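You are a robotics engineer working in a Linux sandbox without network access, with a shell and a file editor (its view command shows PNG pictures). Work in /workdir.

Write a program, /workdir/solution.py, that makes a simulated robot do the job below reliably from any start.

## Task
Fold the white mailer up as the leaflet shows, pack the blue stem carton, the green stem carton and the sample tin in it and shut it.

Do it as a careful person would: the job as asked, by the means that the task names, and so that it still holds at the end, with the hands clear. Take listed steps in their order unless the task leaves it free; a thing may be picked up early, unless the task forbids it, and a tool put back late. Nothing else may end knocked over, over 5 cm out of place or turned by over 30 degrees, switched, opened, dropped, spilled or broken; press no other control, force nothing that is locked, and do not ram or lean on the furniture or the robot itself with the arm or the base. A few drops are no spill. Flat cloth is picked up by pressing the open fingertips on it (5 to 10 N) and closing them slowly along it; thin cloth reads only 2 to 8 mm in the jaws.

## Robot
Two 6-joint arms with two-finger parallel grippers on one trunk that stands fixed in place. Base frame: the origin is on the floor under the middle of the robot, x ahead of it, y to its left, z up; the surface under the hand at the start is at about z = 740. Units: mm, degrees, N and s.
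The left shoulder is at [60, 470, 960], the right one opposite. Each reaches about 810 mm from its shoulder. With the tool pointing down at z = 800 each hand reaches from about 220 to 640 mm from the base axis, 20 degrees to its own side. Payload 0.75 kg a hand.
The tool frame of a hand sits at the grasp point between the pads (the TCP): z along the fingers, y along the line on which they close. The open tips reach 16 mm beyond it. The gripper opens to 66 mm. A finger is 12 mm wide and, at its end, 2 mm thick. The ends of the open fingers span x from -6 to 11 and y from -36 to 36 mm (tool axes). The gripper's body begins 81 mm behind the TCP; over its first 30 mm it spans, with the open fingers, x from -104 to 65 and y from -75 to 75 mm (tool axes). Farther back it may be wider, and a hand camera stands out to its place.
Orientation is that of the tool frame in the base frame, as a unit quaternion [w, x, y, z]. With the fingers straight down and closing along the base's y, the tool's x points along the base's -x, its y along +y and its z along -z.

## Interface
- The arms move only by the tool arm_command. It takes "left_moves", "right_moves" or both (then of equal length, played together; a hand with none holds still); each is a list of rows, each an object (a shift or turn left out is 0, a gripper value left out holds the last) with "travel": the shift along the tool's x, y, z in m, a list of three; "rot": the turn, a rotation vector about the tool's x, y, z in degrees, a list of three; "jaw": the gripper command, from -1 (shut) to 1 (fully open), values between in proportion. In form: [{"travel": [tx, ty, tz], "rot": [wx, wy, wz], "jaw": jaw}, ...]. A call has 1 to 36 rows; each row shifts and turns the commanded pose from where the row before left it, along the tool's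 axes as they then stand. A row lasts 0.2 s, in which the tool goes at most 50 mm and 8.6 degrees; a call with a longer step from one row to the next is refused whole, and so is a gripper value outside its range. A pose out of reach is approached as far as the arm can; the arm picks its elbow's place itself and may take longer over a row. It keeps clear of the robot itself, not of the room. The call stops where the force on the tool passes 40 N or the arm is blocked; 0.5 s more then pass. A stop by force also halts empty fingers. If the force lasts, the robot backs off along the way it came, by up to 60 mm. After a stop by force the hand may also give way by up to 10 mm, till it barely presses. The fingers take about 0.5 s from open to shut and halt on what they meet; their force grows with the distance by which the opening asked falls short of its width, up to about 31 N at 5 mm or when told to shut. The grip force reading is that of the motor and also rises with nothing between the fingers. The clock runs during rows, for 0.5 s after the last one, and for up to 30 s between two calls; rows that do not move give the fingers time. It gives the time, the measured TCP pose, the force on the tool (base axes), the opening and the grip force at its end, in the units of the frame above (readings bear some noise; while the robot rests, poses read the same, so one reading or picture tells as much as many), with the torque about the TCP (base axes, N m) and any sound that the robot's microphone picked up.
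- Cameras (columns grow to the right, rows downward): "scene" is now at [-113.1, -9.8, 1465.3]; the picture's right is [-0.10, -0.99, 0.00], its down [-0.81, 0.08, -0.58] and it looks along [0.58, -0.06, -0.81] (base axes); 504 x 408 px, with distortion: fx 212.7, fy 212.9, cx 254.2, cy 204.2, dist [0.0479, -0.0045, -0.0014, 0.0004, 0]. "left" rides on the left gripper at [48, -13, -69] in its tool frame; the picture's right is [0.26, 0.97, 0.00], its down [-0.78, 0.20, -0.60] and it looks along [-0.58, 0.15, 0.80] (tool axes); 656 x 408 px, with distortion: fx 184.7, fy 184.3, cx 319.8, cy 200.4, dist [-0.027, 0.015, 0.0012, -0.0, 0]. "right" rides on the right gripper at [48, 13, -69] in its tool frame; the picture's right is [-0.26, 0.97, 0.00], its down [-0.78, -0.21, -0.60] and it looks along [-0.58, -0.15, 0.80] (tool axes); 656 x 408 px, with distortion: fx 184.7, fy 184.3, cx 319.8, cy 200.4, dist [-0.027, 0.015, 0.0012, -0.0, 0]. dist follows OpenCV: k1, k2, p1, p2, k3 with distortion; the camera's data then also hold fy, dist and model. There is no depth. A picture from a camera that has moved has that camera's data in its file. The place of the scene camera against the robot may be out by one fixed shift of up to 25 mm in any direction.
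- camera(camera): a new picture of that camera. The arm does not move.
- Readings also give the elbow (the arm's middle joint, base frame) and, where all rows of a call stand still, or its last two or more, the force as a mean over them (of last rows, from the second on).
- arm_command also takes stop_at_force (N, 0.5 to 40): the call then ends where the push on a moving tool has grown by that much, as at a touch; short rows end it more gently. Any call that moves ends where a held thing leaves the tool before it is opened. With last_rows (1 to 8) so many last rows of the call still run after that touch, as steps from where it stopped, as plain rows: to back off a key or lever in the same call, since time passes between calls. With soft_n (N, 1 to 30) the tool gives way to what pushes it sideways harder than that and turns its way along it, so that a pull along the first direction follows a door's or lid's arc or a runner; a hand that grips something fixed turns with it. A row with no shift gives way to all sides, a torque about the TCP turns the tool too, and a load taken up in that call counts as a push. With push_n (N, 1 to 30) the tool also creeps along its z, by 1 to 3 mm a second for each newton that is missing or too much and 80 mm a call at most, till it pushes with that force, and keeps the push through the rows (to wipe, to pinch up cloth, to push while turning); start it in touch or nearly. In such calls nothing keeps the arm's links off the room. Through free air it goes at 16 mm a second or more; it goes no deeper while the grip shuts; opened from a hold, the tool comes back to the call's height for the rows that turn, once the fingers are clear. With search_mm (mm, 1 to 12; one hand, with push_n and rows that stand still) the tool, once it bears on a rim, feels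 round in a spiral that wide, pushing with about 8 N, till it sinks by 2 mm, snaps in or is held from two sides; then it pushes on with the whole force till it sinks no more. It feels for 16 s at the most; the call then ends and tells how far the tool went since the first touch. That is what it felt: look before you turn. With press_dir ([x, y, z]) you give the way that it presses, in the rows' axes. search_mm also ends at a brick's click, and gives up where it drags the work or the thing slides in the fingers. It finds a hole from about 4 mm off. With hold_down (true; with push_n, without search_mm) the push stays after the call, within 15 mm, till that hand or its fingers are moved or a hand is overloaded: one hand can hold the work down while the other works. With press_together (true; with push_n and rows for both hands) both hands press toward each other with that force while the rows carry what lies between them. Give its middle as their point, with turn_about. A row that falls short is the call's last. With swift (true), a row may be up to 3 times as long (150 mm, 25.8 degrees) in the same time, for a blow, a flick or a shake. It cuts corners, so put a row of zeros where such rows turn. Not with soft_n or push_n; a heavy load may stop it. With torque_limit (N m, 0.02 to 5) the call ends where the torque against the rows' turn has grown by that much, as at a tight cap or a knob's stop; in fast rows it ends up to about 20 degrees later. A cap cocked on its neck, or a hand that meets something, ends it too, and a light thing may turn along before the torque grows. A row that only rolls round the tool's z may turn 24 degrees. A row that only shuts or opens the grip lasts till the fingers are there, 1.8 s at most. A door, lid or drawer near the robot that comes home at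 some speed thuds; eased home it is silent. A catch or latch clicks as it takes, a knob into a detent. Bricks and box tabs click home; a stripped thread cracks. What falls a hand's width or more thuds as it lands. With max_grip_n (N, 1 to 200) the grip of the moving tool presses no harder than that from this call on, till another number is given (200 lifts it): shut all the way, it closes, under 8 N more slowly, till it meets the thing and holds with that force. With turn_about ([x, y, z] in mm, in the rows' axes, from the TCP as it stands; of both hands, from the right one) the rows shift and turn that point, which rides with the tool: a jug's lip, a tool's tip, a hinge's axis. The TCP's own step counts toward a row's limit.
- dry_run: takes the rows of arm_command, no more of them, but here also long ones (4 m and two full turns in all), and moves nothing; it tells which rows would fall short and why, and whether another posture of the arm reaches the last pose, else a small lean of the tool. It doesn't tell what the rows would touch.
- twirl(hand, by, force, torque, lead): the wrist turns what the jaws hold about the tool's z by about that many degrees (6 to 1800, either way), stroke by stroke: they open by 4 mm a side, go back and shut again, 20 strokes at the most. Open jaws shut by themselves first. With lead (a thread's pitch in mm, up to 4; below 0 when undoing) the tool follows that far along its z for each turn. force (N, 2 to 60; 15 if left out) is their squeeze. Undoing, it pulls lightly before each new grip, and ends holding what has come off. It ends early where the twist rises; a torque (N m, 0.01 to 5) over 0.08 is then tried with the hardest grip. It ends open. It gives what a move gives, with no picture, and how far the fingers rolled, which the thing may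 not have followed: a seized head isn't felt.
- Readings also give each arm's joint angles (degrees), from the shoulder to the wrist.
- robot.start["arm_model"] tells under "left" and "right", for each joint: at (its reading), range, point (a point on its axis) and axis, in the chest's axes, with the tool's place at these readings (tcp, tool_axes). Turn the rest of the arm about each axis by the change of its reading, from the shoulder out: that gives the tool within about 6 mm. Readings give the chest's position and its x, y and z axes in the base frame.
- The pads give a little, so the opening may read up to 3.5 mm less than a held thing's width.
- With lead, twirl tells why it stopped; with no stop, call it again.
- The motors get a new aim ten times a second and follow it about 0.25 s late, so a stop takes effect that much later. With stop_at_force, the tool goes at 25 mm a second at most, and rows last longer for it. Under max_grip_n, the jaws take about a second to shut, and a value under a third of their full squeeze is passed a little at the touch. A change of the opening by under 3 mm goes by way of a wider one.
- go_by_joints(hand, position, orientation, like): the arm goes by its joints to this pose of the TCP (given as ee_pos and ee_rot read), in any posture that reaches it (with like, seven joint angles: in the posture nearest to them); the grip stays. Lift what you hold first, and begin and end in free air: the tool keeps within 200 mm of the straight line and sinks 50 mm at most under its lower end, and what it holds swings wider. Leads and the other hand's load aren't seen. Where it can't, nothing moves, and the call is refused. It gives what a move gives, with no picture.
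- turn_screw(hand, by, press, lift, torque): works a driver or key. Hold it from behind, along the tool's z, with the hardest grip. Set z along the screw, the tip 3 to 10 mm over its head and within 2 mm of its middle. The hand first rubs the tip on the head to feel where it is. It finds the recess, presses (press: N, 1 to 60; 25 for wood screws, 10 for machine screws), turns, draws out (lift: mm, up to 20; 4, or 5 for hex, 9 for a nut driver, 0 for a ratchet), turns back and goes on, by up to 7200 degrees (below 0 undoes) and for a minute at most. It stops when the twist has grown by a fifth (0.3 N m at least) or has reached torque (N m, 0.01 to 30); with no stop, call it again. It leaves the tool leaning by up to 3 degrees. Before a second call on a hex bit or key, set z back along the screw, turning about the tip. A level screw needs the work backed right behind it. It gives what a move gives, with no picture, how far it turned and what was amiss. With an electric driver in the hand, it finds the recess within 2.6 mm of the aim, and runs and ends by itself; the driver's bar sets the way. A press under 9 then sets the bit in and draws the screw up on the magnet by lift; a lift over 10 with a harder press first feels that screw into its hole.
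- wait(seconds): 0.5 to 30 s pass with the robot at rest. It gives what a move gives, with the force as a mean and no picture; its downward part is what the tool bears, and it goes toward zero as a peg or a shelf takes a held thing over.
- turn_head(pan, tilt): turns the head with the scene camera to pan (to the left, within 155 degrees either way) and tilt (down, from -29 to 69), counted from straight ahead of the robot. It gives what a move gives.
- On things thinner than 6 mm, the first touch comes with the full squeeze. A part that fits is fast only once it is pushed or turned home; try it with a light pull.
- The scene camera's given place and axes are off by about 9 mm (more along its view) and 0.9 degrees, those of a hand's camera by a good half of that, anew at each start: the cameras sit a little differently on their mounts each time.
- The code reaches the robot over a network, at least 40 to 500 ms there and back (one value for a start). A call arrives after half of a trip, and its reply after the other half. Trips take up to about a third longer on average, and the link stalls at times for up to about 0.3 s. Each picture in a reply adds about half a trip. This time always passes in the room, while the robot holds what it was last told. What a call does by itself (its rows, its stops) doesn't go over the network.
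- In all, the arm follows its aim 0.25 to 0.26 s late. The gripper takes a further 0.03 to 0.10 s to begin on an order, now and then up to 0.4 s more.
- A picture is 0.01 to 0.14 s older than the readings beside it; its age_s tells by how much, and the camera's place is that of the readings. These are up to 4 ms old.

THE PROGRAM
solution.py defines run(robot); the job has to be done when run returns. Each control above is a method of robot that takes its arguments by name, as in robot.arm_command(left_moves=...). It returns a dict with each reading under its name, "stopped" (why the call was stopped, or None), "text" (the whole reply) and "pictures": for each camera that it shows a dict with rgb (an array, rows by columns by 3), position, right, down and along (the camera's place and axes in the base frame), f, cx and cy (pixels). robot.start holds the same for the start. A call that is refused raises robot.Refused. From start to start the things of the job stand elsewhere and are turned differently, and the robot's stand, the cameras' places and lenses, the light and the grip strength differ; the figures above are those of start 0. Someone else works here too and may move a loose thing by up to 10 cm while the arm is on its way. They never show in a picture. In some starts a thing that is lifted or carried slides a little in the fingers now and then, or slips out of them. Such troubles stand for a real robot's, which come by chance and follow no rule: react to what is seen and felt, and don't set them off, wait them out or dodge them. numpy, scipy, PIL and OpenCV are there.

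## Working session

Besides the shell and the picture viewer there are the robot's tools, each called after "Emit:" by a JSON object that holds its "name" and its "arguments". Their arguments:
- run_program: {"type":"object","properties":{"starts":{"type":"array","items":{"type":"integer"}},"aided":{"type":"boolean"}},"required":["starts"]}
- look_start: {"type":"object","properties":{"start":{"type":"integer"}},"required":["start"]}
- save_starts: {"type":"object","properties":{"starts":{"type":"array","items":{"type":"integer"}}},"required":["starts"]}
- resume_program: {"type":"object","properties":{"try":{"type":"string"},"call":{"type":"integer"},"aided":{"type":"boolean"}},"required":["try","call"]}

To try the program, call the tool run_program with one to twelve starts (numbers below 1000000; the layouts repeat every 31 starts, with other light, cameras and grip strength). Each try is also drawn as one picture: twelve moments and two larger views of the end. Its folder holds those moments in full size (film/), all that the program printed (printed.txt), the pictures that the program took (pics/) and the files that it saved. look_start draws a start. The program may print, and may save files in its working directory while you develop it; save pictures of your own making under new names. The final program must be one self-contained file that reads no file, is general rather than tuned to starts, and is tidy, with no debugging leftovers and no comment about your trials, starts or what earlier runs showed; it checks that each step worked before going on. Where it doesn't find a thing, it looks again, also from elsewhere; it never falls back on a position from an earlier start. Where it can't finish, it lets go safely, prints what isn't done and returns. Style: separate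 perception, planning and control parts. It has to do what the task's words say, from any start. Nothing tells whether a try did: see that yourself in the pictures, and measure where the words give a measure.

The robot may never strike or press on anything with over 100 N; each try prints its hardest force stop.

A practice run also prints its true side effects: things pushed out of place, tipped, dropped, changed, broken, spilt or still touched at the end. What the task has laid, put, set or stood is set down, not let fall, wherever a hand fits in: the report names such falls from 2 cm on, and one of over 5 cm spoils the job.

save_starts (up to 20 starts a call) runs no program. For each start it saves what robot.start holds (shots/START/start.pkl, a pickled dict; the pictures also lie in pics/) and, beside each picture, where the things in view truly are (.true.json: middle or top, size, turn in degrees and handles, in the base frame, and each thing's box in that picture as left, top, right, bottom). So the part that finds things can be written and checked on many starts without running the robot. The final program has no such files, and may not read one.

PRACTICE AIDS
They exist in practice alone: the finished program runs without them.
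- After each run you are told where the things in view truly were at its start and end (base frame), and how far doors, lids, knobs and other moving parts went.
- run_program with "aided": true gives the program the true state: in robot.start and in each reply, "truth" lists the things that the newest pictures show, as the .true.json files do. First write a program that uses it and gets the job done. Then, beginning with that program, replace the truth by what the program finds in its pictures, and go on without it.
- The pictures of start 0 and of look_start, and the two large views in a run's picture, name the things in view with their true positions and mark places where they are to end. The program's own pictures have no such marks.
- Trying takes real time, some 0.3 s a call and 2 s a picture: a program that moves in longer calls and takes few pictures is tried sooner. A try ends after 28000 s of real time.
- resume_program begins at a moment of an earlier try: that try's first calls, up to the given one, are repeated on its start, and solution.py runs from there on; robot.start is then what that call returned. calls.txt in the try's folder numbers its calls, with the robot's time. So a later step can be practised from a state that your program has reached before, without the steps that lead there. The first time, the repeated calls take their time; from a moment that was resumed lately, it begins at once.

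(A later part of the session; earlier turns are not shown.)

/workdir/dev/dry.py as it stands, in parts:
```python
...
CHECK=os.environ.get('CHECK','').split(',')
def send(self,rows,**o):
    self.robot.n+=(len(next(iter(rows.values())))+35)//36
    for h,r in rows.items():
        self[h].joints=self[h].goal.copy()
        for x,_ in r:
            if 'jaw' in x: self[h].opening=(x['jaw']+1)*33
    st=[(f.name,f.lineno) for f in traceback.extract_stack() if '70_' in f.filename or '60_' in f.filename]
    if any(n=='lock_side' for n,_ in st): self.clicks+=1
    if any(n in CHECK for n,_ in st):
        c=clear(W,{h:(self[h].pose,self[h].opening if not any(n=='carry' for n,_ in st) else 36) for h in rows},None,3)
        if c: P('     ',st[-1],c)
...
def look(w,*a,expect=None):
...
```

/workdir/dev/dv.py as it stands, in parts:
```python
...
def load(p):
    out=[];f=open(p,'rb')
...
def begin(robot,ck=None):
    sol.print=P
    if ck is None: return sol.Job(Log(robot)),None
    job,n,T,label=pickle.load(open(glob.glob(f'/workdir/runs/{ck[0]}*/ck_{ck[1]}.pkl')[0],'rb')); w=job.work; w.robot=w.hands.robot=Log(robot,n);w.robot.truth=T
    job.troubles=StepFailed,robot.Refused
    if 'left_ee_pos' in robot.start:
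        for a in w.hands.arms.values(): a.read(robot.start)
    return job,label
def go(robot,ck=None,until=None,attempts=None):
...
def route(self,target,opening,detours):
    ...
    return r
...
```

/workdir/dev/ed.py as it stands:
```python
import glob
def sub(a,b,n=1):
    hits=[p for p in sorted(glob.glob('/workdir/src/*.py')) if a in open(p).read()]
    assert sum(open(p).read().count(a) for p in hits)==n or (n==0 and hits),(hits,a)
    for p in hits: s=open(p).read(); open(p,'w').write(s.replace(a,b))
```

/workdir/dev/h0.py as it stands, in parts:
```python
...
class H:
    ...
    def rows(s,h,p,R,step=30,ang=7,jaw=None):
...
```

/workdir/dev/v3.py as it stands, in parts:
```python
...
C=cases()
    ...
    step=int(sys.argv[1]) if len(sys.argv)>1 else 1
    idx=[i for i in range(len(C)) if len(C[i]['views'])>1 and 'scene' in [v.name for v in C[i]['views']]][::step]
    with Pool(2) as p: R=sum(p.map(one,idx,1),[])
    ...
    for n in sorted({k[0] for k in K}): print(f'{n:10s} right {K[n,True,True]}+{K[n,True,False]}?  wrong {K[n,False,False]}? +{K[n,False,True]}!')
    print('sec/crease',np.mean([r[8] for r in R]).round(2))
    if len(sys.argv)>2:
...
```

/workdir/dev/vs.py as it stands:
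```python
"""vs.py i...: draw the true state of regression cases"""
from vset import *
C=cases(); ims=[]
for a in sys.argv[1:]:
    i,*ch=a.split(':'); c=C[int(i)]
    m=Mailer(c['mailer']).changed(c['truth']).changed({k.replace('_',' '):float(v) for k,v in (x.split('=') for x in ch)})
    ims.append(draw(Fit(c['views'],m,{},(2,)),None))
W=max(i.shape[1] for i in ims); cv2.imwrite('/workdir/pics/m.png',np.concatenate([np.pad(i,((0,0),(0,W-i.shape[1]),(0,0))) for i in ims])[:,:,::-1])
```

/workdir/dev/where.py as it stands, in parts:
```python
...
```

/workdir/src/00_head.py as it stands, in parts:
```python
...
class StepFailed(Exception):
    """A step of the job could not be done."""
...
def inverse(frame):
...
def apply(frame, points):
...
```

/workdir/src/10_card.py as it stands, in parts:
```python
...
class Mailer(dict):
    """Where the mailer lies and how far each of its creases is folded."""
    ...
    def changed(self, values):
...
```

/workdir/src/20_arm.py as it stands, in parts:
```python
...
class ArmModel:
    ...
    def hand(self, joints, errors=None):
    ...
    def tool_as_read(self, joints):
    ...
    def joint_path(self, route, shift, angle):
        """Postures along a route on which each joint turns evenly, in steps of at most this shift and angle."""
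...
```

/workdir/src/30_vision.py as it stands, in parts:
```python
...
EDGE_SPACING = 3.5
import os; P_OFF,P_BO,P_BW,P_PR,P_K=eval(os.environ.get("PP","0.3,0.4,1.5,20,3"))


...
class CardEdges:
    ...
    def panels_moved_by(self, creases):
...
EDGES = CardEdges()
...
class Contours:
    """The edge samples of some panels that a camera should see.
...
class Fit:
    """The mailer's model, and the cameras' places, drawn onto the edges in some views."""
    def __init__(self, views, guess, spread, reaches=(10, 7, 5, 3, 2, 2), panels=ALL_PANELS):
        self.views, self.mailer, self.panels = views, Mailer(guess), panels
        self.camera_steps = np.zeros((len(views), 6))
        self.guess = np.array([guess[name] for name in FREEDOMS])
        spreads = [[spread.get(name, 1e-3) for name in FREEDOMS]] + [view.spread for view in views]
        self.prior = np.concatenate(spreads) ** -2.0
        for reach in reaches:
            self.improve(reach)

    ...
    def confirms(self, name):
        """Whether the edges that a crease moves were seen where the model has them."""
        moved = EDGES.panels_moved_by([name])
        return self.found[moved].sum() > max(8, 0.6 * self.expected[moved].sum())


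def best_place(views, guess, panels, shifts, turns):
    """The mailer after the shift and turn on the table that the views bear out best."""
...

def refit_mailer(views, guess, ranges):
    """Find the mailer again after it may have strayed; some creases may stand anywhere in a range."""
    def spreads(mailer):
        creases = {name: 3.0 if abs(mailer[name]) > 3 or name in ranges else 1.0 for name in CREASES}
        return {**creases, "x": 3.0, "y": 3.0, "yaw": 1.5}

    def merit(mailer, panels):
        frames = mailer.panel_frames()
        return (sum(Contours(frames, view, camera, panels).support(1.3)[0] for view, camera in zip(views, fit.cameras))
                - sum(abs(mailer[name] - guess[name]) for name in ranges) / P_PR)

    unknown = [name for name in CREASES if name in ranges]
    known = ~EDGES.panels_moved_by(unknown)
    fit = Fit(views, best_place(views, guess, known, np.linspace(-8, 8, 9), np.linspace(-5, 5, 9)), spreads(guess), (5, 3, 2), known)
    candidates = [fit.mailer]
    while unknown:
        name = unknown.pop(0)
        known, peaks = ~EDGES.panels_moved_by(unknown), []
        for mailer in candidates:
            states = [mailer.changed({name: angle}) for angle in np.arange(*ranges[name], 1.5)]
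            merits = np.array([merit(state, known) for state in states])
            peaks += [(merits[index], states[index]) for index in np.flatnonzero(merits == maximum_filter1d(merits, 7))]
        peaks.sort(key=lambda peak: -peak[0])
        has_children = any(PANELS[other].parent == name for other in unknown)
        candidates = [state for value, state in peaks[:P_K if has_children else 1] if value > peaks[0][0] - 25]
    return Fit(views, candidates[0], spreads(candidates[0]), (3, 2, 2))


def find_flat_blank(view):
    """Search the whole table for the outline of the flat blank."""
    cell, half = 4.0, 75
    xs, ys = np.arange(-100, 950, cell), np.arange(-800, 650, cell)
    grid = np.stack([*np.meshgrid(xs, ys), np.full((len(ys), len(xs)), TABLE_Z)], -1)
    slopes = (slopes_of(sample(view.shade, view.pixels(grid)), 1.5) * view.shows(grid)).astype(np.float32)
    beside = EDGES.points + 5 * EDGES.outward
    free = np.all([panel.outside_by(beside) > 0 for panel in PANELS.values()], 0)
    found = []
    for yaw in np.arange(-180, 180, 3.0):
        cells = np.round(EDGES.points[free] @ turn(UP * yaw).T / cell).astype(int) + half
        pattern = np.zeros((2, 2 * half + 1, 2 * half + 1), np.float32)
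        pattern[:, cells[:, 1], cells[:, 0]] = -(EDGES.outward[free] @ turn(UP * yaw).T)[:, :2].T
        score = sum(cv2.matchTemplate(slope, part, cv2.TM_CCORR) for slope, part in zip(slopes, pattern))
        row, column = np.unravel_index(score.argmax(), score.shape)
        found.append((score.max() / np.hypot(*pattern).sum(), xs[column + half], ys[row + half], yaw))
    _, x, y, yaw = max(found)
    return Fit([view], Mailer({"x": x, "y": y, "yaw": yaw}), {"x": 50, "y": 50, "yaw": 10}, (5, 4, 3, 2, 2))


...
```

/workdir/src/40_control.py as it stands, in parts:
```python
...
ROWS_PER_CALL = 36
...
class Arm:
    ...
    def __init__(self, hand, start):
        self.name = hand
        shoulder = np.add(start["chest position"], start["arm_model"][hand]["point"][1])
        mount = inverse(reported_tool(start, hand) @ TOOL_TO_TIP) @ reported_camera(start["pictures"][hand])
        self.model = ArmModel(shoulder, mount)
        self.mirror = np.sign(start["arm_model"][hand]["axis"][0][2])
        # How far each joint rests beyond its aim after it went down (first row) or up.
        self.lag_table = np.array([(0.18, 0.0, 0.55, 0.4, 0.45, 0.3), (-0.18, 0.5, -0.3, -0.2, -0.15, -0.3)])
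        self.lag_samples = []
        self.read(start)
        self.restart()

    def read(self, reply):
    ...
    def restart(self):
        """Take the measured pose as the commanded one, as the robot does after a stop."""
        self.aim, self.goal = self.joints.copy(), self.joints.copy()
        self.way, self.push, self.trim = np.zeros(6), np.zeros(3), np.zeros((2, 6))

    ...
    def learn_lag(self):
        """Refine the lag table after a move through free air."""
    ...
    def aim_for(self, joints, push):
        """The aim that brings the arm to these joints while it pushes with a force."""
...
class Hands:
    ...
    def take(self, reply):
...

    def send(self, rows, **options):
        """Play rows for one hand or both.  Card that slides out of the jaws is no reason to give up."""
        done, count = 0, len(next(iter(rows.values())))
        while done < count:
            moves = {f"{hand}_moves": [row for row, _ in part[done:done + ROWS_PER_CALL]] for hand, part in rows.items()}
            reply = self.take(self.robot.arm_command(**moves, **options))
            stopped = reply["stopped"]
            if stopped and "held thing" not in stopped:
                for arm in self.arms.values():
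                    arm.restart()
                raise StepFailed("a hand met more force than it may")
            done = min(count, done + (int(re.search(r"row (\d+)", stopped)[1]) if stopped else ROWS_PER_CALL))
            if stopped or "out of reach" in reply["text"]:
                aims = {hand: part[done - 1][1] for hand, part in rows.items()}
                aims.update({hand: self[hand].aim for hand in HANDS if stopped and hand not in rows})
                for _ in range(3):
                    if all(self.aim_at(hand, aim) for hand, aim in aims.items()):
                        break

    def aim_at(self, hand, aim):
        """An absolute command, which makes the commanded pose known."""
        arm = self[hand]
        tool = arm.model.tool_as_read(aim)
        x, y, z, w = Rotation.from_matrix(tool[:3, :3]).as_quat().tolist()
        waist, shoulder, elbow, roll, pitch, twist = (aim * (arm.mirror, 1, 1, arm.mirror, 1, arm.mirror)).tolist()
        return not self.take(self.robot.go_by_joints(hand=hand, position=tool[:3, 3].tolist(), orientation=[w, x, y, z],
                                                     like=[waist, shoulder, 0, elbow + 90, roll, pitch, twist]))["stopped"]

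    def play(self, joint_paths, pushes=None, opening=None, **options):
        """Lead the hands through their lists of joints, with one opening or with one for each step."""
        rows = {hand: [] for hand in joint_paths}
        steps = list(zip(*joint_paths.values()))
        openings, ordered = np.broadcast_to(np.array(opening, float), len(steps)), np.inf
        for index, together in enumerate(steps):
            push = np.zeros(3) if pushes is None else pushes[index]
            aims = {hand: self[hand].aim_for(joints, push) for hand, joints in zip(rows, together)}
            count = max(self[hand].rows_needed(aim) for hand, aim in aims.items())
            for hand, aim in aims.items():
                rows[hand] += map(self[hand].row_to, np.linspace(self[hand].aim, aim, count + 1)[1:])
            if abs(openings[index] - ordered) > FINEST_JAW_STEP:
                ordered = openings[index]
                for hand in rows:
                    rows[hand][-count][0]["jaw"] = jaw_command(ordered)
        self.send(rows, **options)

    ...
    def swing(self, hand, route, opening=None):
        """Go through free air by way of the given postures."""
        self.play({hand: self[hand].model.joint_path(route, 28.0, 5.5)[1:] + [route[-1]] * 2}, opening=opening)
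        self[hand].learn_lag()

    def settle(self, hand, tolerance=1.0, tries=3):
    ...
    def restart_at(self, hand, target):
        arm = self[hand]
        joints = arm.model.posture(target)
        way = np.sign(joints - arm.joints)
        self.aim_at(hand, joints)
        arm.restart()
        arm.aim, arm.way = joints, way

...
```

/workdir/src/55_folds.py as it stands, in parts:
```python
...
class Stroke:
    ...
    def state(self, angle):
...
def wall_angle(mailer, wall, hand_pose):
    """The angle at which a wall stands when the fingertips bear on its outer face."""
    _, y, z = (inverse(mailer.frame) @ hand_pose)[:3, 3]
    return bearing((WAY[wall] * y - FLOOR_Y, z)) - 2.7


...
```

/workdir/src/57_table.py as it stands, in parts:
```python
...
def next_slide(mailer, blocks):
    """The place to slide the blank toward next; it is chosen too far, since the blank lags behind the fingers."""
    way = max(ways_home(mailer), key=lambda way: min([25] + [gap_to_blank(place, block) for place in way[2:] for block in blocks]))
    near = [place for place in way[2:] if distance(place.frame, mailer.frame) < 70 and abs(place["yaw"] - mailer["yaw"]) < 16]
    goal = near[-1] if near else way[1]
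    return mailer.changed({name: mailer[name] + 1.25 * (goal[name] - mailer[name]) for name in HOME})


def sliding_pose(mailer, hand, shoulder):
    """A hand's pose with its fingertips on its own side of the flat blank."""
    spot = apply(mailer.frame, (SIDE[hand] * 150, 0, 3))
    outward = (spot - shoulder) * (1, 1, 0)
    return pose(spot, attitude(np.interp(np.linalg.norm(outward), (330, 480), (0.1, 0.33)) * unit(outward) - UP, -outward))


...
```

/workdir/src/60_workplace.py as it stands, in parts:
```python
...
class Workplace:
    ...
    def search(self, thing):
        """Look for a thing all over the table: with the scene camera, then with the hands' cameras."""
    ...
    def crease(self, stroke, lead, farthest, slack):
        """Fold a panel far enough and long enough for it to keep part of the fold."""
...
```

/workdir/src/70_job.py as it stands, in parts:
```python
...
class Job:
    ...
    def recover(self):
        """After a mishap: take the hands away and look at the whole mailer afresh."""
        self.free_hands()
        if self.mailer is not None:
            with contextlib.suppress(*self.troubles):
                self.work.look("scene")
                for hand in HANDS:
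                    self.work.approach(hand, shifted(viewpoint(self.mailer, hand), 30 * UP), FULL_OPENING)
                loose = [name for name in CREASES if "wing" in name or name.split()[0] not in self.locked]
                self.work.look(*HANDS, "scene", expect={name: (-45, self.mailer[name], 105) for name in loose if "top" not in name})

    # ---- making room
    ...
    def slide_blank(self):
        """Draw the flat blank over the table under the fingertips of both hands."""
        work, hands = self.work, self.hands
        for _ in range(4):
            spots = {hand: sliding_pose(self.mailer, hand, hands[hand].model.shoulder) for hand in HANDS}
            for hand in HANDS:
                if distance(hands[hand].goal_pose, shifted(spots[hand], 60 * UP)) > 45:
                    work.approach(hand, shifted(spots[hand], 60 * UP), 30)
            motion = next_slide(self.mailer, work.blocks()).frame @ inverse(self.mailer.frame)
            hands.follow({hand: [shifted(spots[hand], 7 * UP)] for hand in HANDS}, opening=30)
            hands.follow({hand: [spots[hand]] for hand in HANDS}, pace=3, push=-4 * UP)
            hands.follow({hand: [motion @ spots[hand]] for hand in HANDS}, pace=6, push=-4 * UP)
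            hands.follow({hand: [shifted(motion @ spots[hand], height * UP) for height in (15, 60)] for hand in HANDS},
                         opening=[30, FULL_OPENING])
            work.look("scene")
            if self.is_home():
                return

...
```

View /workdir/pics/m.png

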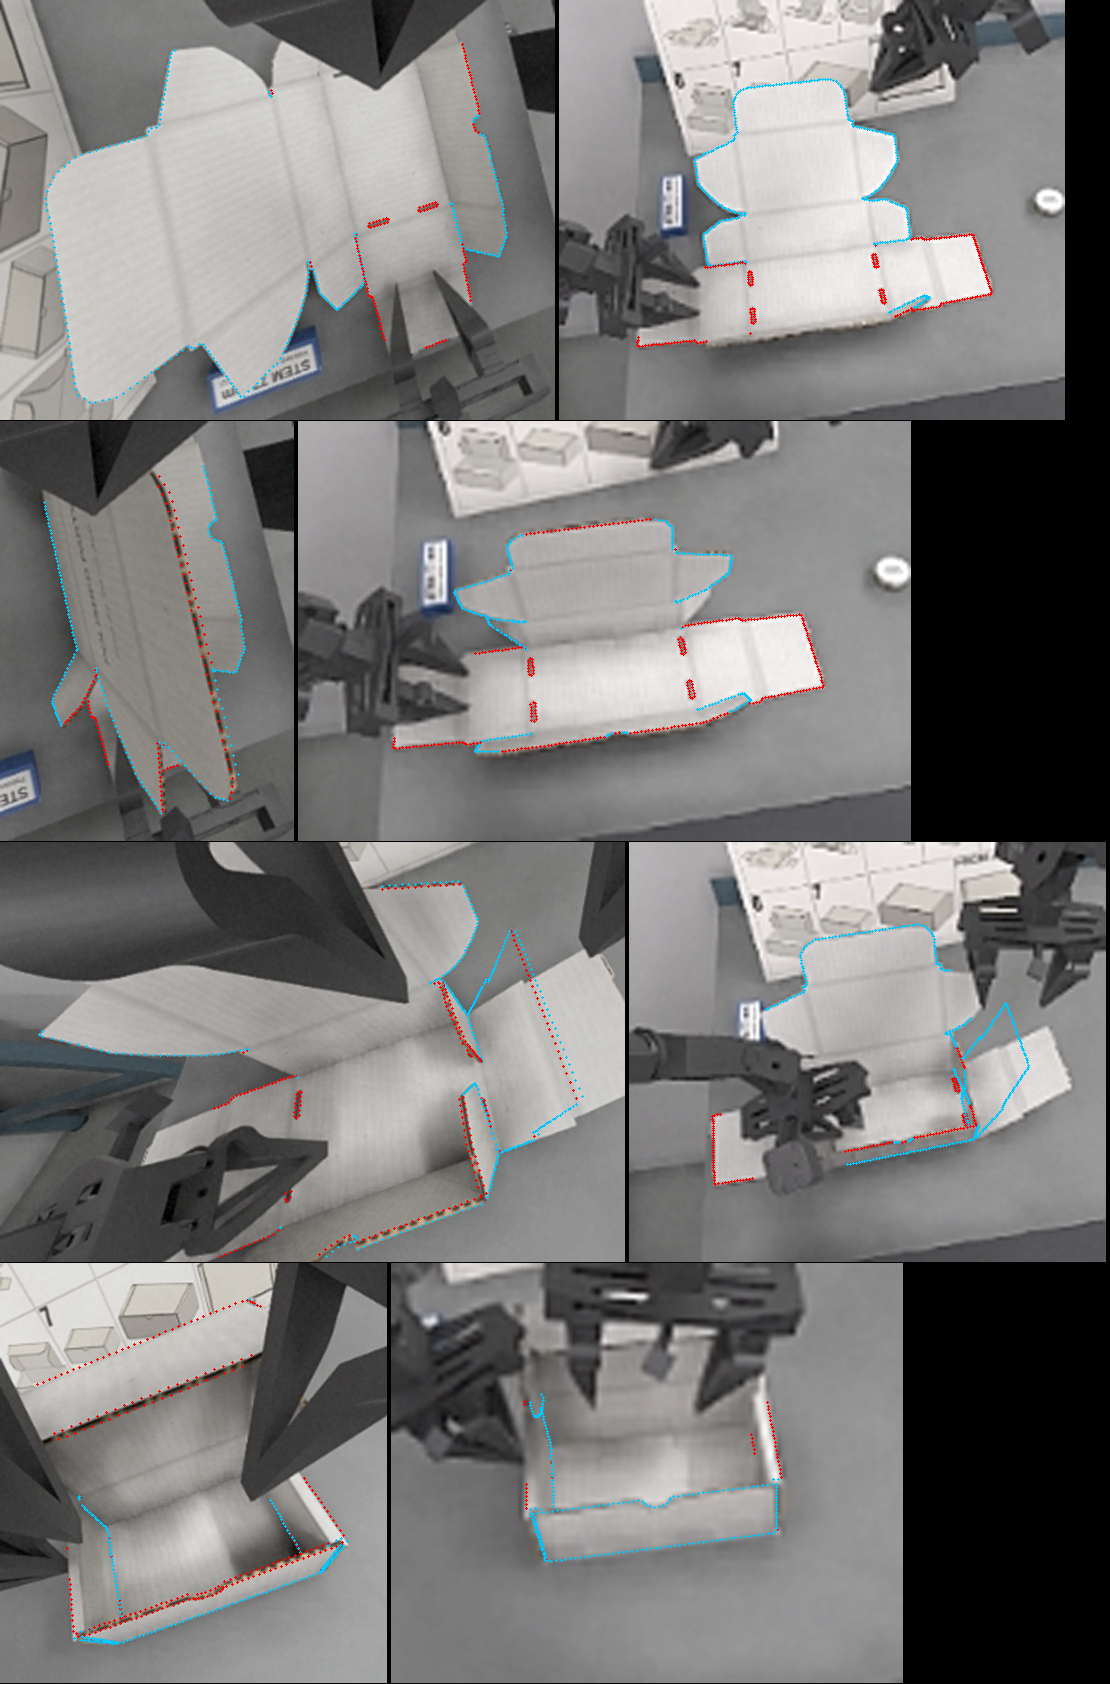

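```bash
cd /workdir/dev && python3 - <<'E'
s=open('../src/30_vision.py').read()
a=s.index('def refit_mailer'); b=s.index('def find_flat_blank')
s=s[:a]+'''def search_creases(fit, guess, ranges):
    """The mailer with the angles that the views bear out best, and by how much each beats its rivals."""
    def scan(mailer, name, unknown):
        angles, panels = np.arange(*ranges[name], 1.5), ~EDGES.panels_moved_by(unknown)
        states = [mailer.changed({name: angle}) for angle in angles]
        support = [sum(Contours(frames, view, camera, panels).support(1.3)[0] for view, camera in zip(fit.views, cameras))
                   for frames in map(Mailer.panel_frames, states)]
        return angles, states, np.subtract(support, [sum(abs(state[each] - guess[each]) for each in ranges) / P_PR for state in states])

    names, cameras = [name for name in CREASES if name in ranges], fit.cameras
    candidates, margins = [fit.mailer], {}
    for index, name in enumerate(names):
        peaks = []
        for mailer in candidates:
            _, states, merits = scan(mailer, name, names[index + 1:])
            peaks += [(merits[at], states[at]) for at in np.flatnonzero(merits == maximum_filter1d(merits, 7))]
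        peaks.sort(key=lambda peak: -peak[0])
        candidates = [state for merit, state in peaks[:P_K] if merit > peaks[0][0] - 20]
    mailer = candidates[0]
    for name in names:
        angles, states, merits = scan(mailer, name, [])
        mailer = states[merits.argmax()]
        margins[name] = merits.max() - merits[np.abs(angles - mailer[name]) > 8].max()
    return mailer, margins


def refit_mailer(views, guess, ranges):
    """Find the mailer again after it may have strayed; some creases may stand anywhere in a range."""
    def spreads(mailer):
        creases = {name: 3.0 if abs(mailer[name]) > 3 or name in ranges else 1.0 for name in CREASES}
        return {**creases, "x": 3.0, "y": 3.0, "yaw": 1.5}

    known = ~EDGES.panels_moved_by(ranges)
    placed = best_place(views, guess, known, np.linspace(-8, 8, 9), np.linspace(-5, 5, 9))
    mailer, margins = search_creases(Fit(views, placed, spreads(guess), (5, 3, 2), known), guess, ranges)
    fit = Fit(views, mailer, spreads(mailer), (3, 3, 2, 2))
    fit.margins = margins
    return fit


'''+s[b:]
open('../src/30_vision.py','w').write(s)
t=open('v3.py').read()
t=t.replace("    print('sec/crease'","    pickle.dump(R,open('R.pkl','wb'))\n    for th in(1,2,3,4,6,8): print('margin',th,'right conf',sum(abs(r[6]-r[4])<=5 and r[9]>th for r in R),sum(abs(r[6]-r[4])<=5 and r[9]>th and r[7] for r in R),'of',sum(abs(r[6]-r[4])<=5 for r in R),'wrong conf',sum(abs(r[6]-r[4])>5 and r[9]>th for r in R),sum(abs(r[6]-r[4])>5 and r[9]>th and r[7] for r in R))\n    print('sec/crease'")
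t=t.replace("if len(C[i]['views'])>1 and","if i!=80 and len(C[i]['views'])>1 and")
open('v3.py','w').write(t)
E
export OMP_NUM_THREADS=1 OPENBLAS_NUM_THREADS=1; time PP=0.25,0.4,1.5,20,3 python3 v3.py 1 v
```

```text
back       right 102+4?  wrong 0? +0!
back ear   right 45+2?  wrong 4? +4!
front      right 106+4?  wrong 1? +0!
front ear  right 45+9?  wrong 9? +1!
inner      right 5+9?  wrong 6? +0!
lid        right 35+0?  wrong 1? +3!
outer      right 19+0?  wrong 0? +2!
tuck       right 18+1?  wrong 1? +3!
wing       right 11+0?  wrong 3? +2!
margin 1 right conf 398 385 of 415 wrong conf 17 10
margin 2 right conf 388 379 of 415 wrong conf 14 10
margin 3 right conf 380 371 of 415 wrong conf 13 10
margin 4 right conf 379 370 of 415 wrong conf 12 9
margin 6 right conf 370 361 of 415 wrong conf 12 9
margin 8 right conf 362 355 of 415 wrong conf 11 8
sec/crease 1.08
37 037t14 203 rs Rbe true 16 guess 24 got 24 ! 0.3
37 037t14 203 rs Rfe true 17 guess -2 got -2 ? 1.5
37 037t14 203 rs Rbe true 16 guess -16 got -16 ! 0.4
42 038t14 240 rs Rbe true -18 guess -45 got -4 ! 0.3
53 039t14 333 rls Lfe true -1 guess -13 got -13 ? 0.4
56 041t14 198 rs Rfe true 14 guess 6 got -1 ? 0.3
56 041t14 198 rs Rfe true 14 guess 3 got -2 ? 0.8
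60 042t14 386 rls Lfe true -1 guess -34 got -34 ? 0.4
60 042t14 386 rls Router true 89 guess 91 got 50 ! 62.4
64 043t14 394 rls Lfe true -1 guess -33 got -34 ? 0.3
64 043t14 394 rls Router true 88 guess 94 got 50 ! 61.4
66 044t14 202 rs front true 46 guess 33 got 97 ? 14.3
69 045t14 196 rs Rfe true 14 guess 10 got -1 ? 0.2
84 047t14 291 rls Lbe true -36 guess -53 got -54 ? 0.7
86 047t14 313 rls Lfe true -15 guess -7 got -24 ? 0.7
86 047t14 313 rls Lbe true -36 guess -43 got -45 ? 0.2
103 051t14 500 rs Rwing true 1 guess 14 got 8 ! 0.7
109 052t14 481 rs Rinner true 98 guess 99 got 90 ? 1.7
109 052t14 481 rs Rwing true 88 guess 72 got 73 ? 0.1
110 052t14 491 rs Rinner true 98 guess 98 got 92 ? 1.7
110 052t14 491 rs lid true 2 guess 28 got 10 ? 26.6
110 052t14 491 rs tuck true 77 guess 56 got 58 ? 30.4
110 052t14 491 rs Rwing true 88 guess 75 got 74 ? 0.4
111 052t14 496 rs Rinner true 98 guess 83 got 92 ? 0.8
111 052t14 496 rs lid true 2 guess -27 got -9 ! 19.3
111 052t14 496 rs tuck true 77 guess 91 got 102 ! 51.8
111 052t14 496 rs Rwing true 88 guess 99 got 98 ? 0.4
113 053t14 463 rs Rinner true 98 guess 83 got 82 ? 0.2
114 053t14 480 rs Rinner true 98 guess 82 got 86 ? 0.4
114 053t14 480 rs Rwing true 87 guess 61 got 81 ! 3.5
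117 054t14 482 rs Rinner true 98 guess 83 got 83 ? 0.4
120 055t14 508 rs lid true 72 guess 93 got 91 ! 42.3
120 055t14 508 rs tuck true 97 guess 76 got 81 ! 13.9
121 055t14 513 rs lid true 72 guess 81 got 84 ! 33.1
121 055t14 513 rs tuck true 97 guess 88 got 84 ! 9.6
135 057t31 245 ls Lbe true -40 guess -12 got -10 ? 0.6
137 057t31 272 slr Rfe true 5 guess -19 got -4 ! 7.3
137 057t31 272 slr Rbe true 84 guess 105 got 101 ? 0.2
139 057t31 281 ls Lbe true -40 guess -12 got -9 ! 0.8
161 057t35 247 rsl Lfe true -38 guess -55 got -46 ? 2.7
real	4m11.351s
user	8m7.054s
sys	0m1.427s
```

```bash
cd /workdir/dev && python3 vs.py 120 120:lid=91:tuck=81 121 60
```

```text
(no output)
```

View /workdir/pics/m.png

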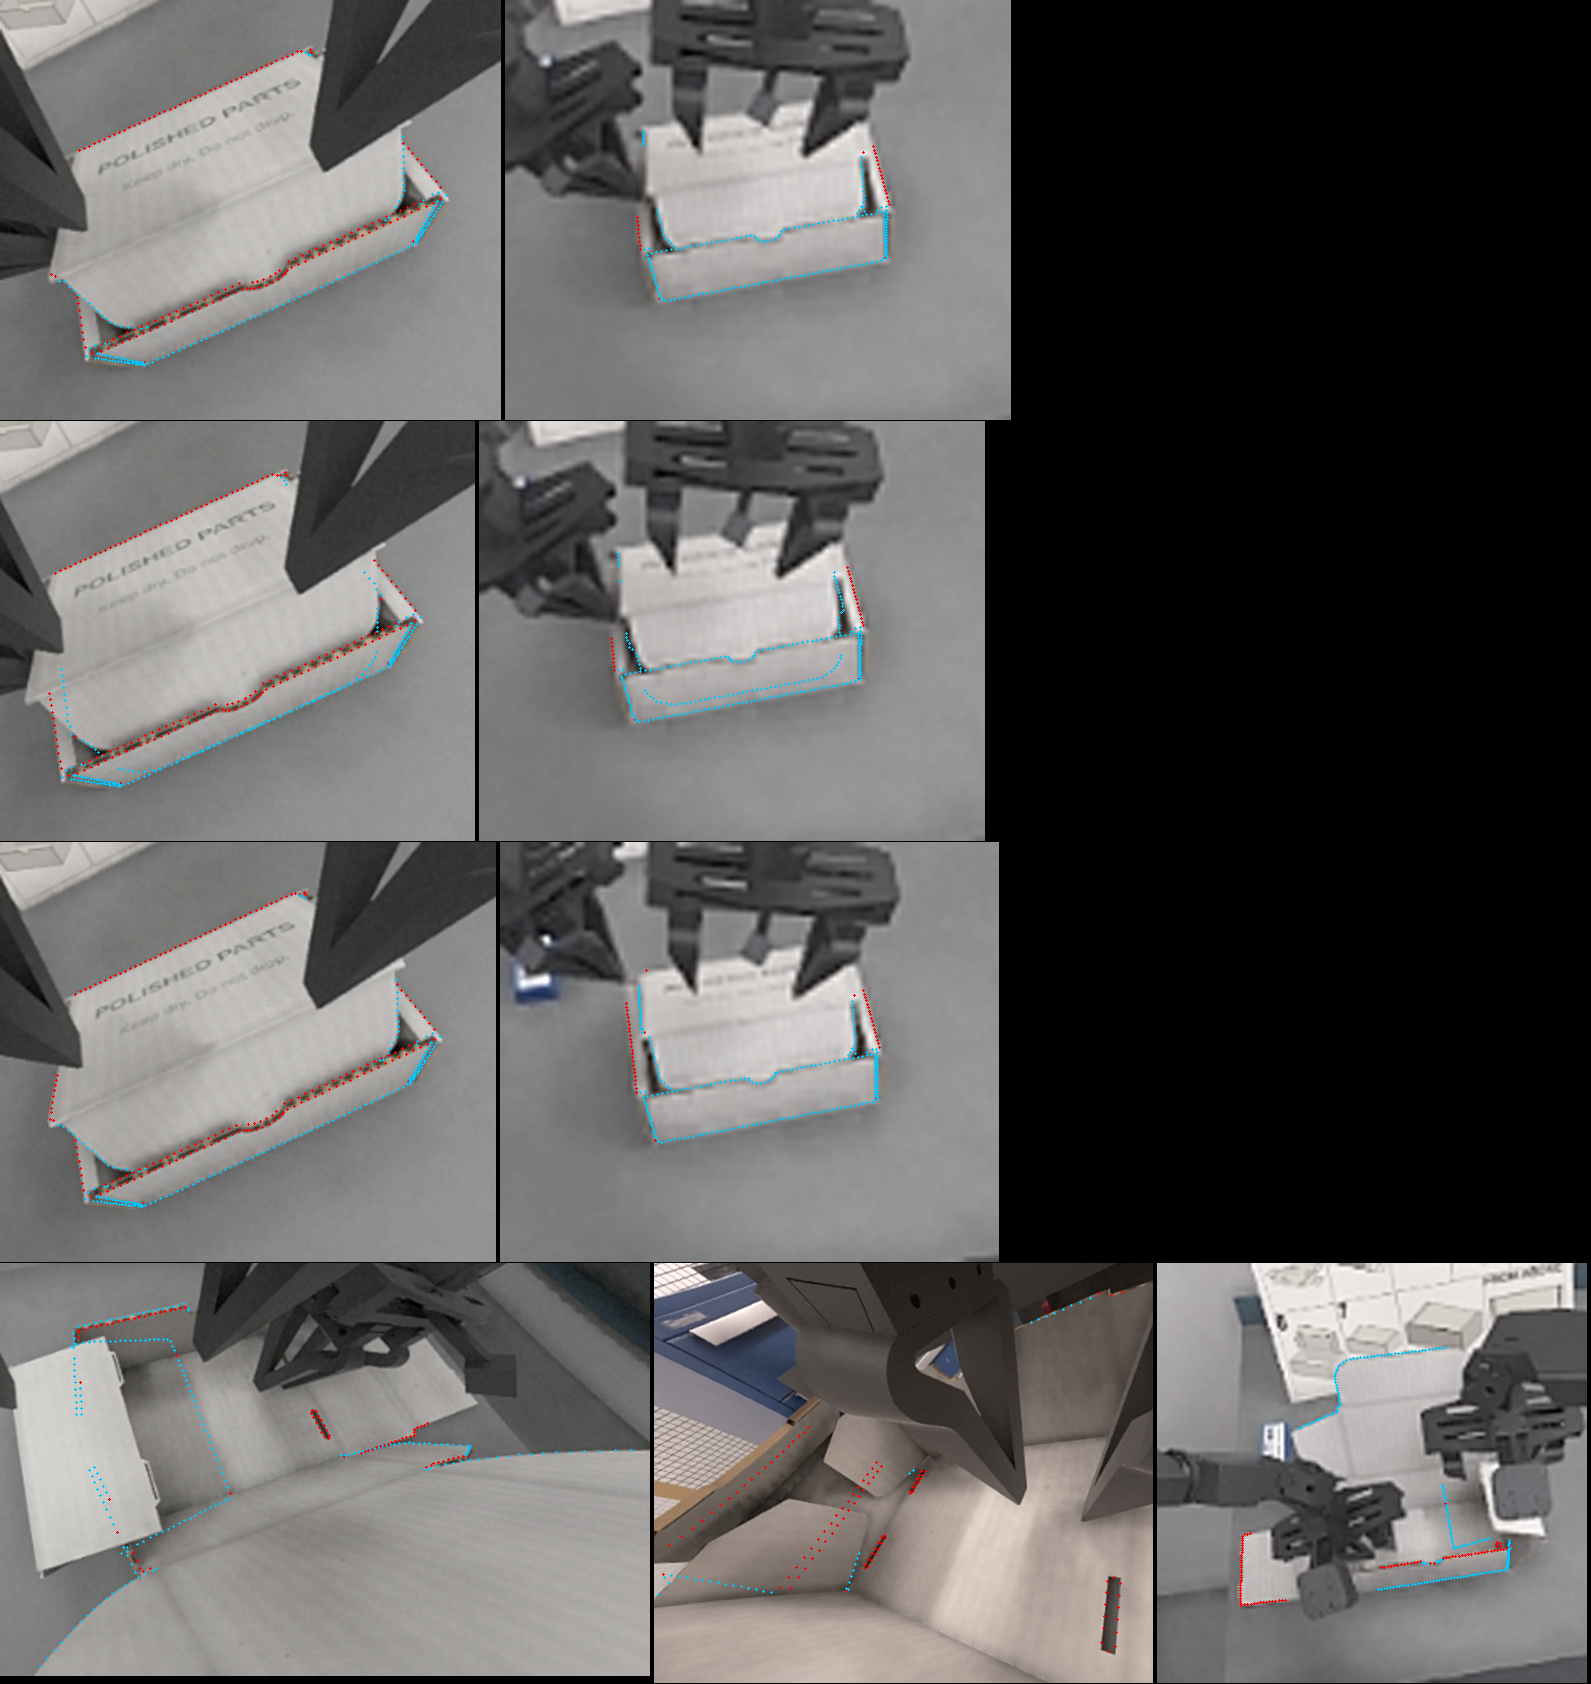

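```bash
cd /workdir && grep -rn "2\.7" old/*.py old/*/*.py 2>/dev/null | head -5; cd dev; OFF=2,1,0 python3 where.py 057_start31 right 200 214 back 'right back ear' lid | cut -c1-140; echo; OFF=-4,-1,0 python3 where.py 057_start47 left 86 113 | cut -c1-120
```

```text
200 l tip [129.6 -80.2 104.4] goal [129. -77. 104.] F [-4.  4. -6.] 66.0 @ 382.0 -7.0 -89.0 0 47.6 14.1 -0.6
201 r tip [ 80.4 240.6 172.1] goal [ 80. 242. 176.] F [ 0. -0.  5.] 0.0 @ 382.0 -7.0 -89.0 0 47.6 14.1 -0.6
202 r tip [ 19.  236.7 142.3] goal [ 20. 241. 146.] F [ 11. -19.   2.] 0.0 @ 383.0 -7.0 -89.0 0 47.6 14.1 -0.6
203 r tip [ 24.5  23.9 187.1] goal [10. 11. 37.] F [-3.  5.  3.] 0.0 @ 383.0 -7.0 -89.0 0 98.1 14.1 6.6
204 r tip [ 8.6  7.1 42.2] goal [10. 11. 37.] F [ 13. -14.  15.] 0.0 @ 383.0 -7.0 -89.0 0 141.5 -9.1 2.0
205 r tip [ 9.   5.1 39.3] goal [10. 10. 35.] F [-4.  4. 20.] 0.0 @ 383.0 -7.0 -89.0 0 144.7 -16.0 2.0
206 r tip [ 9.   3.5 37. ] goal [10.  8. 33.] F [ 1. -0. 20.] 0.0 @ 383.0 -7.0 -89.0 0 147.3 -23.5 2.0
207 r tip [ 8.7  2.3 35.3] goal [10.  7. 31.] F [-2.  2. 22.] 0.0 @ 383.0 -7.0 -89.0 0 149.1 -28.4 2.0
208 r tip [ 8.8  1.9 34.2] goal [10.  6. 29.] F [-2.  2. 21.] 0.0 @ 383.0 -7.0 -89.0 0 150.3 -32.9 2.0
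209 r tip [ 8.6  1.2 32.9] goal [10.  5. 29.] F [-4.  3. 22.] 0.0 @ 383.0 -7.0 -89.0 0 151.7 -37.8 2.0
210 r tip [ 8.8  0.3 31.5] goal [10.  5. 28.] F [-0.  0. 21.] 0.0 @ 383.0 -7.0 -89.0 0 153.3 -44.1 2.0
211 r tip [ 8.  -1.3 28.2] goal [ 9.  4. 26.] F [-2.  1. 19.] 0.0 @ 383.0 -8.0 -89.0 0 156.6 -55.3 2.0
212 wait tip [ 7.9 -3.6 23. ] goal [ 9.  4. 26.] F [-3.  2. 16.] 0.0 @ 383.0 -8.0 -89.0 0 161.8 -75.8 -0.7
213 r tip [ 26.9  40.8 193.6] goal [ 28.  44. 193.] F [-6.  7. -3.] 0.0 @ 383.0 -8.0 -89.0 0 98.2 -75.8 1.6
214 r tip [ 60.7  40.7 244.1] goal [ 60.  44. 244.] F [-2.  3. -6.] 0.0 @ 383.0 -8.0 -89.0 0 98.0 -75.8 1.6

87 l tip [-149.3    1.8   67.3] goal [-150.    2.   63.] F [-15.   1.   1.] 30.0 @ 353.0 -95.0 -58.0 0
88 r tip [-148.     2.    67.7] goal [-150.    2.   63.] F [-10.   1.   2.] 30.0 @ 353.0 -95.0 -58.0 0
89 lr tip [-149.5    2.1   14.6] goal [-150.    2.   10.] F [ 4. -0.  5.] 30.0 @ 353.0 -95.0 -58.0 0
90 lr tip [-151.7    2.3    3.6] goal [-150.    2.    3.] F [ 1. -1.  6.] 30.0 @ 353.0 -95.0 -58.0 0
91 lr tip [-158.2   43.5    3.5] goal [-155.   45.    3.] F [-4. -3. -3.] 30.0 @ 357.0 -55.0 -69.0 0
92 lr tip [-153.5   45.9   65.6] goal [-154.   45.   63.] F [-1. -1. -9.] 66.1 @ 357.0 -54.0 -69.0 0
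96 lr tip [-149.1    1.3   14.6] goal [-150.    1.   10.] F [2. 1. 5.] 30.0 @ 357.0 -54.0 -69.0 0
97 lr tip [-151.3    1.1    3.5] goal [-150.    1.    3.] F [4. 2. 4.] 30.0 @ 357.0 -54.0 -69.0 0
98 lr tip [-150.3   50.6    3.4] goal [-148.   53.    3.] F [-12.  -8.   6.] 30.2 @ 358.0 -43.0 -76.0 0
99 lr tip [-148.1   53.1   65.6] goal [-149.   52.   63.] F [-2. -0. -8.] 66.1 @ 359.0 -43.0 -76.0 0
101 l tip [-148.     1.1   66.8] goal [-149.    0.   63.] F [14.  6. -6.] 30.0 @ 359.0 -43.0 -76.0 0
102 lr tip [-148.    -1.1   15.2] goal [-149.    0.   10.] F [4. 1. 5.] 30.0 @ 359.0 -43.0 -76.0 0
103 lr tip [-151.2   -1.9    3.3] goal [-149.    0.    3.] F [-1. -0.  7.] 30.0 @ 359.0 -43.0 -76.0 0
104 lr tip [-155.4   34.8    3.7] goal [-154.   37.    3.] F [-10. -11.   5.] 30.0 @ 377.0 -7.0 -86.0 0
105 lr tip [-153.6   37.6   65.8] goal [-154.   37.   63.] F [-1. -2. -8.] 66.1 @ 377.0 -7.0 -86.0 0
109 lr tip [-148.8    0.7   15.2] goal [-150.   -0.   10.] F [3. 3. 5.] 30.0 @ 377.0 -7.0 -86.0 0
110 lr tip [-151.2   -1.2    4.1] goal [-150.   -0.    3.] F [4. 3. 5.] 30.0 @ 377.0 -7.0 -86.0 0
111 lr tip [-148.1   18.     3.3] goal [-147.   21.    3.] F [ -9. -10.   4.] 30.0 @ 379.0 -7.0 -87.0 0
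112 lr tip [-145.8   21.9   65.4] goal [-146.   21.   63.] F [ -1.  -2. -10.] 66.1 @ 379.0 -6.0 -87.0 0
```

```bash
cd /workdir/dev; cat > sl.py <<'E'
from dv import *
for run in sys.argv[1:]:
    L=load(glob.glob(f'/workdir/runs/{run}*/log.pkl')[0]); ms=[k['arms'] for n,k,r in L if n=='note' and k['name']=='view'][-1]; prev=None
    for n,k,r in L:
        if n not in('note','start'): last=(n,k,r)
        elif n=='note' and k['name']=='servo' and 'x' in k['truth']:
            t=k['truth']; B=inverse(Mailer({a:t[a] for a in('x','y','yaw')}).frame); W={h:ms[h][0].hand(k['d'][h][3]) for h in HANDS}; cur={h:B@W[h] for h in HANDS}
            if prev and 'left_moves' in last[1] and 'right_moves' in last[1] and max(prev[h][2,3] for h in HANDS)<7 and cur['left'][2,3]<9:
                print(run[-2:],k['n'],*[f"| {h[0]} moved {(B[:3,:3]@(W[h]-pw[h])[:3,3])[:2].round()} slip {(cur[h]-prev[h])[:2,3].round()} z {prev[h][2,3]:.1f},{cur[h][2,3]:.1f} Fz {pf[h]:.0f},{last[2][h+'_contact_force'][2]:.0f} roll {np.degrees(W[h][2,1]):.1f} lean {np.degrees(np.arcsin(W[h][2,0])):.0f}" for h in HANDS])
            prev=cur;pw=W;pf={h:last[2].get(h+'_contact_force',[0]*3)[2] for h in HANDS}
E
python3 sl.py 057_start31 057_start33 057_start35 057_start47
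```

```text
31 101 | l moved [-77.   9.] slip [-9. -2.] z 3.7,3.6 Fz 12,-4 roll 0.1 lean -18 | r moved [-78.  43.] slip [-12.   5.] z 2.7,2.5 Fz 8,10 roll 0.1 lean -7
31 108 | l moved [-21.  -2.] slip [-3.  1.] z 3.8,3.7 Fz 10,-4 roll 0.1 lean -18 | r moved [-19.  11.] slip [-1. -2.] z 3.3,3.5 Fz 12,10 roll 0.0 lean -14
33 90 | l moved [-11. -50.] slip [-2. -9.] z 3.2,3.7 Fz 9,-4 roll -0.2 lean -18 | r moved [-11.  39.] slip [-5. 33.] z 2.6,3.2 Fz 6,4 roll 0.2 lean -7
33 95 | l moved [-25. -49.] slip [-5. -7.] z 3.0,3.7 Fz 11,-4 roll 0.1 lean -18 | r moved [-21.  48.] slip [-7. 27.] z 2.7,2.6 Fz 10,7 roll 0.2 lean -7
33 102 | l moved [-78. -34.] slip [-12.  -7.] z 3.3,3.7 Fz 8,-4 roll 0.0 lean -18 | r moved [-66.  67.] slip [-12.  10.] z 2.6,2.6 Fz 9,9 roll 0.2 lean -9
35 72 | l moved [-62. -51.] slip [-6. -9.] z 3.6,3.7 Fz 11,-3 roll 0.0 lean -18 | r moved [-59.  -4.] slip [-6. -4.] z 2.6,2.5 Fz 6,8 roll 0.0 lean -8
35 79 | l moved [-78. -49.] slip [-6. -7.] z 3.6,3.7 Fz 7,-3 roll 0.0 lean -19 | r moved [-74.   4.] slip [-5. -1.] z 2.9,3.0 Fz 8,8 roll -0.0 lean -11
35 86 | l moved [-12. -10.] slip [-1. -1.] z 3.4,3.8 Fz 8,-2 roll -0.0 lean -18 | r moved [-11.  -1.] slip [-0. -2.] z 3.3,3.4 Fz 13,9 roll -0.3 lean -15
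47 91 | l moved [-45.  88.] slip [-6. 41.] z 3.6,3.5 Fz 6,-3 roll -0.3 lean -18 | r moved [-40. -11.] slip [-6. -0.] z 3.4,3.5 Fz 12,7 roll -0.3 lean -15
47 98 | l moved [-10.  72.] slip [ 2. 50.] z 3.5,3.4 Fz 4,6 roll -0.2 lean -16 | r moved [-12. -17.] slip [-2. -3.] z 3.3,3.6 Fz 11,-6 roll -0.1 lean -15
47 104 | l moved [-41.  83.] slip [-3. 37.] z 3.3,3.7 Fz 7,5 roll -0.1 lean -16 | r moved [-38.  -6.] slip [-4.  0.] z 3.3,3.5 Fz 9,8 roll -0.1 lean -14
47 111 | l moved [ 3. 24.] slip [ 3. 19.] z 4.1,3.3 Fz 5,4 roll -0.4 lean -15 | r moved [1. 1.] slip [1. 2.] z 3.4,3.6 Fz 9,-3 roll 0.0 lean -16
```

```bash
cd /workdir/dev && python3 - <<'E'
from ed import sub
sub('import os; P_OFF,P_BO,P_BW,P_PR,P_K=eval(os.environ.get("PP","0.3,0.4,1.5,20,3"))\n','')
sub('- P_OFF','- 0.25');sub('- P_BO','- 0.4');sub('P_BW *','1.5 *');sub('peaks[:P_K]','peaks[:3]')
sub('''        return angles, states, np.subtract(support, [sum(abs(state[each] - guess[each]) for each in ranges) / P_PR for state in states])
''','''        surprise = [sum(abs(state[each] - guess[each]) for each in ranges) / 20 for state in states]
        return angles, states, np.subtract(support, surprise)
''')
sub('''        self.views, self.mailer, self.panels = views, Mailer(guess), panels
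''','''        self.views, self.mailer, self.panels = views, Mailer(guess), panels
        self.margins = {}
''')
sub('''        return self.found[moved].sum() > max(8, 0.6 * self.expected[moved].sum())
''','''        return self.found[moved].sum() > max(8, 0.55 * self.expected[moved].sum()) and self.margins.get(name, np.inf) > 2

    def doubts(self):
        """The creases of the panels that should show but do not."""
        return [name for name, found, expected in zip(CREASES, self.found[1:], self.expected[1:]) if found < 0.5 * (expected - 8)]
''')
sub('z)) - 2.7','z)) + 2.7')
# stops
s=open('../src/40_control.py').read()
a=s.index('    def send(self'); b=s.index('    def play(self')
s=s[:a]+'''    def send(self, rows, **options):
        """Play rows for one hand or both.

        Card that slides out of the jaws stops the rows, and so may a jolt at a
        hand that only holds the work down; neither is a reason to give up.
        """
        done, count, jolts = 0, len(next(iter(rows.values()))), 0
        while done < count:
            moves = {f"{hand}_moves": [row for row, _ in part[done:done + ROWS_PER_CALL]] for hand, part in rows.items()}
            reply = self.take(self.robot.arm_command(**moves, **options))
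            stopped = reply["stopped"]
            if stopped and "held thing" not in stopped:
                jolts += 1
                holders = [arm for hand, arm in self.arms.items() if hand not in rows and f"{hand} hand" in stopped and arm.push.any()]
                if not holders or jolts > 2:
                    self.stand_still()
                    raise StepFailed("a hand met more force than it may")
                holders[0].aim = holders[0].aim_for(holders[0].goal, 0.8 * holders[0].push)
            row = re.search(r"row (\\d+)", stopped or "")
            done = min(count, done + (int(row[1]) if row else ROWS_PER_CALL))
            if stopped or "out of reach" in reply["text"]:
                aims = {hand: self[hand].aim for hand in HANDS if stopped and hand not in rows}
                self.aim_at({**aims, **{hand: part[done - 1][1] for hand, part in rows.items()}})

    def stand_still(self):
        for arm in self.arms.values():
            arm.restart()
            arm.aim = arm.aim_for(arm.joints, np.zeros(3))
        self.aim_at({hand: arm.aim for hand, arm in self.arms.items()})

    def aim_at(self, aims):
        """Absolute commands, which make the commanded poses known again."""
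        for _ in range(3):
            if all(self.go_by_joints(self[hand], aim) for hand, aim in aims.items()):
                return
        for hand in aims:
            self[hand].in_step = False

    def go_by_joints(self, arm, aim):
        tool = arm.model.tool_as_read(aim)
        x, y, z, w = Rotation.from_matrix(tool[:3, :3]).as_quat().tolist()
        waist, shoulder, elbow, roll, pitch, twist = (aim * (arm.mirror, 1, 1, arm.mirror, 1, arm.mirror)).tolist()
        try:
            return not self.take(self.robot.go_by_joints(hand=arm.name, position=tool[:3, 3].tolist(), orientation=[w, x, y, z],
                                                         like=[waist, shoulder, 0, elbow + 90, roll, pitch, twist]))["stopped"]
        except self.robot.Refused:
            arm.in_step = False
            return True

'''+s[b:]
open('../src/40_control.py','w').write(s)
sub('''        self.play({hand: self[hand].model.joint_path(route, 28.0, 5.5)[1:] + [route[-1]] * 2}, opening=opening)
        self[hand].learn_lag()
''','''        arm = self[hand]
        self.play({hand: arm.model.joint_path(route, 28.0, 5.5)[1:] + [route[-1]] * 2}, opening=opening)
        if arm.in_step:
            arm.learn_lag()
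        else:
            arm.in_step = True
            self.aim_at({hand: arm.aim})
''')
sub("self.aim_at(hand, joints)","self.aim_at({hand: joints})")
sub('''        self.lag_samples = []
''','''        self.lag_samples = []
        self.in_step = True  # whether the robot's commanded pose is known to be the aim
''')
sub('''        """Take the measured pose as the commanded one, as the robot does after a stop."""
''','')
# recover
sub('''                loose = [name for name in CREASES if "wing" in name or name.split()[0] not in self.locked]
                self.work.look(*HANDS, "scene", expect={name: (-45, self.mailer[name], 105) for name in loose if "top" not in name})
''','''                loose = [name for name in self.work.look(*HANDS, "scene").doubts() if not self.is_fixed(name)]
                if loose:
                    self.work.look(*HANDS, "scene", expect={name: (-55, self.mailer[name], 105) for name in loose})

    def is_fixed(self, crease):
        if crease in WAY:
            return bool(self.locked)
        return crease.split()[0] in self.locked and "wing" not in crease
''')
# slide
sub('''    spot = apply(mailer.frame, (SIDE[hand] * 150, 0, 3))
''','''    spots = apply(mailer.frame, np.multiply([(150, 0, 3), (120, 30, 3), (60, 90, 3)], (SIDE[hand], 1, 1)))
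    spot = max(spots, key=lambda spot: min(spot[0], STAND_X + 105))
''')
sub('pace=3, push=-4 * UP','pace=3, push=-9 * UP'); sub('pace=6, push=-4 * UP','pace=6, push=-9 * UP')
sub('1.25 * (goal[name]','1.12 * (goal[name]')
t=open('dv.py').read()
t=t.replace("for a in w.hands.arms.values(): a.read(robot.start)","for a in w.hands.arms.values(): a.read(robot.start)\n    for a in w.hands.arms.values(): a.in_step=getattr(a,'in_step',True)")
open('dv.py','w').write(t)
E
python3 dry.py 16 | tail -3; cat > ../solution.py <<'E'
import sys; sys.path.insert(0,'/workdir/dev')
from dv import *
def run(robot): go(robot,ck=('057_start31',193),attempts=2)
E
```

```text
# 67 put the blue stem carton aside t0 real0
# 68 EXC AttributeError("'Arm' object has no attribute 'in_step'") ['dv.py:75', '70_job.py:56', 'dv.py:74', '70_job.py:103', '60_workplace.py:263', '60_workplace.py:138', '40_control.py:214']
```

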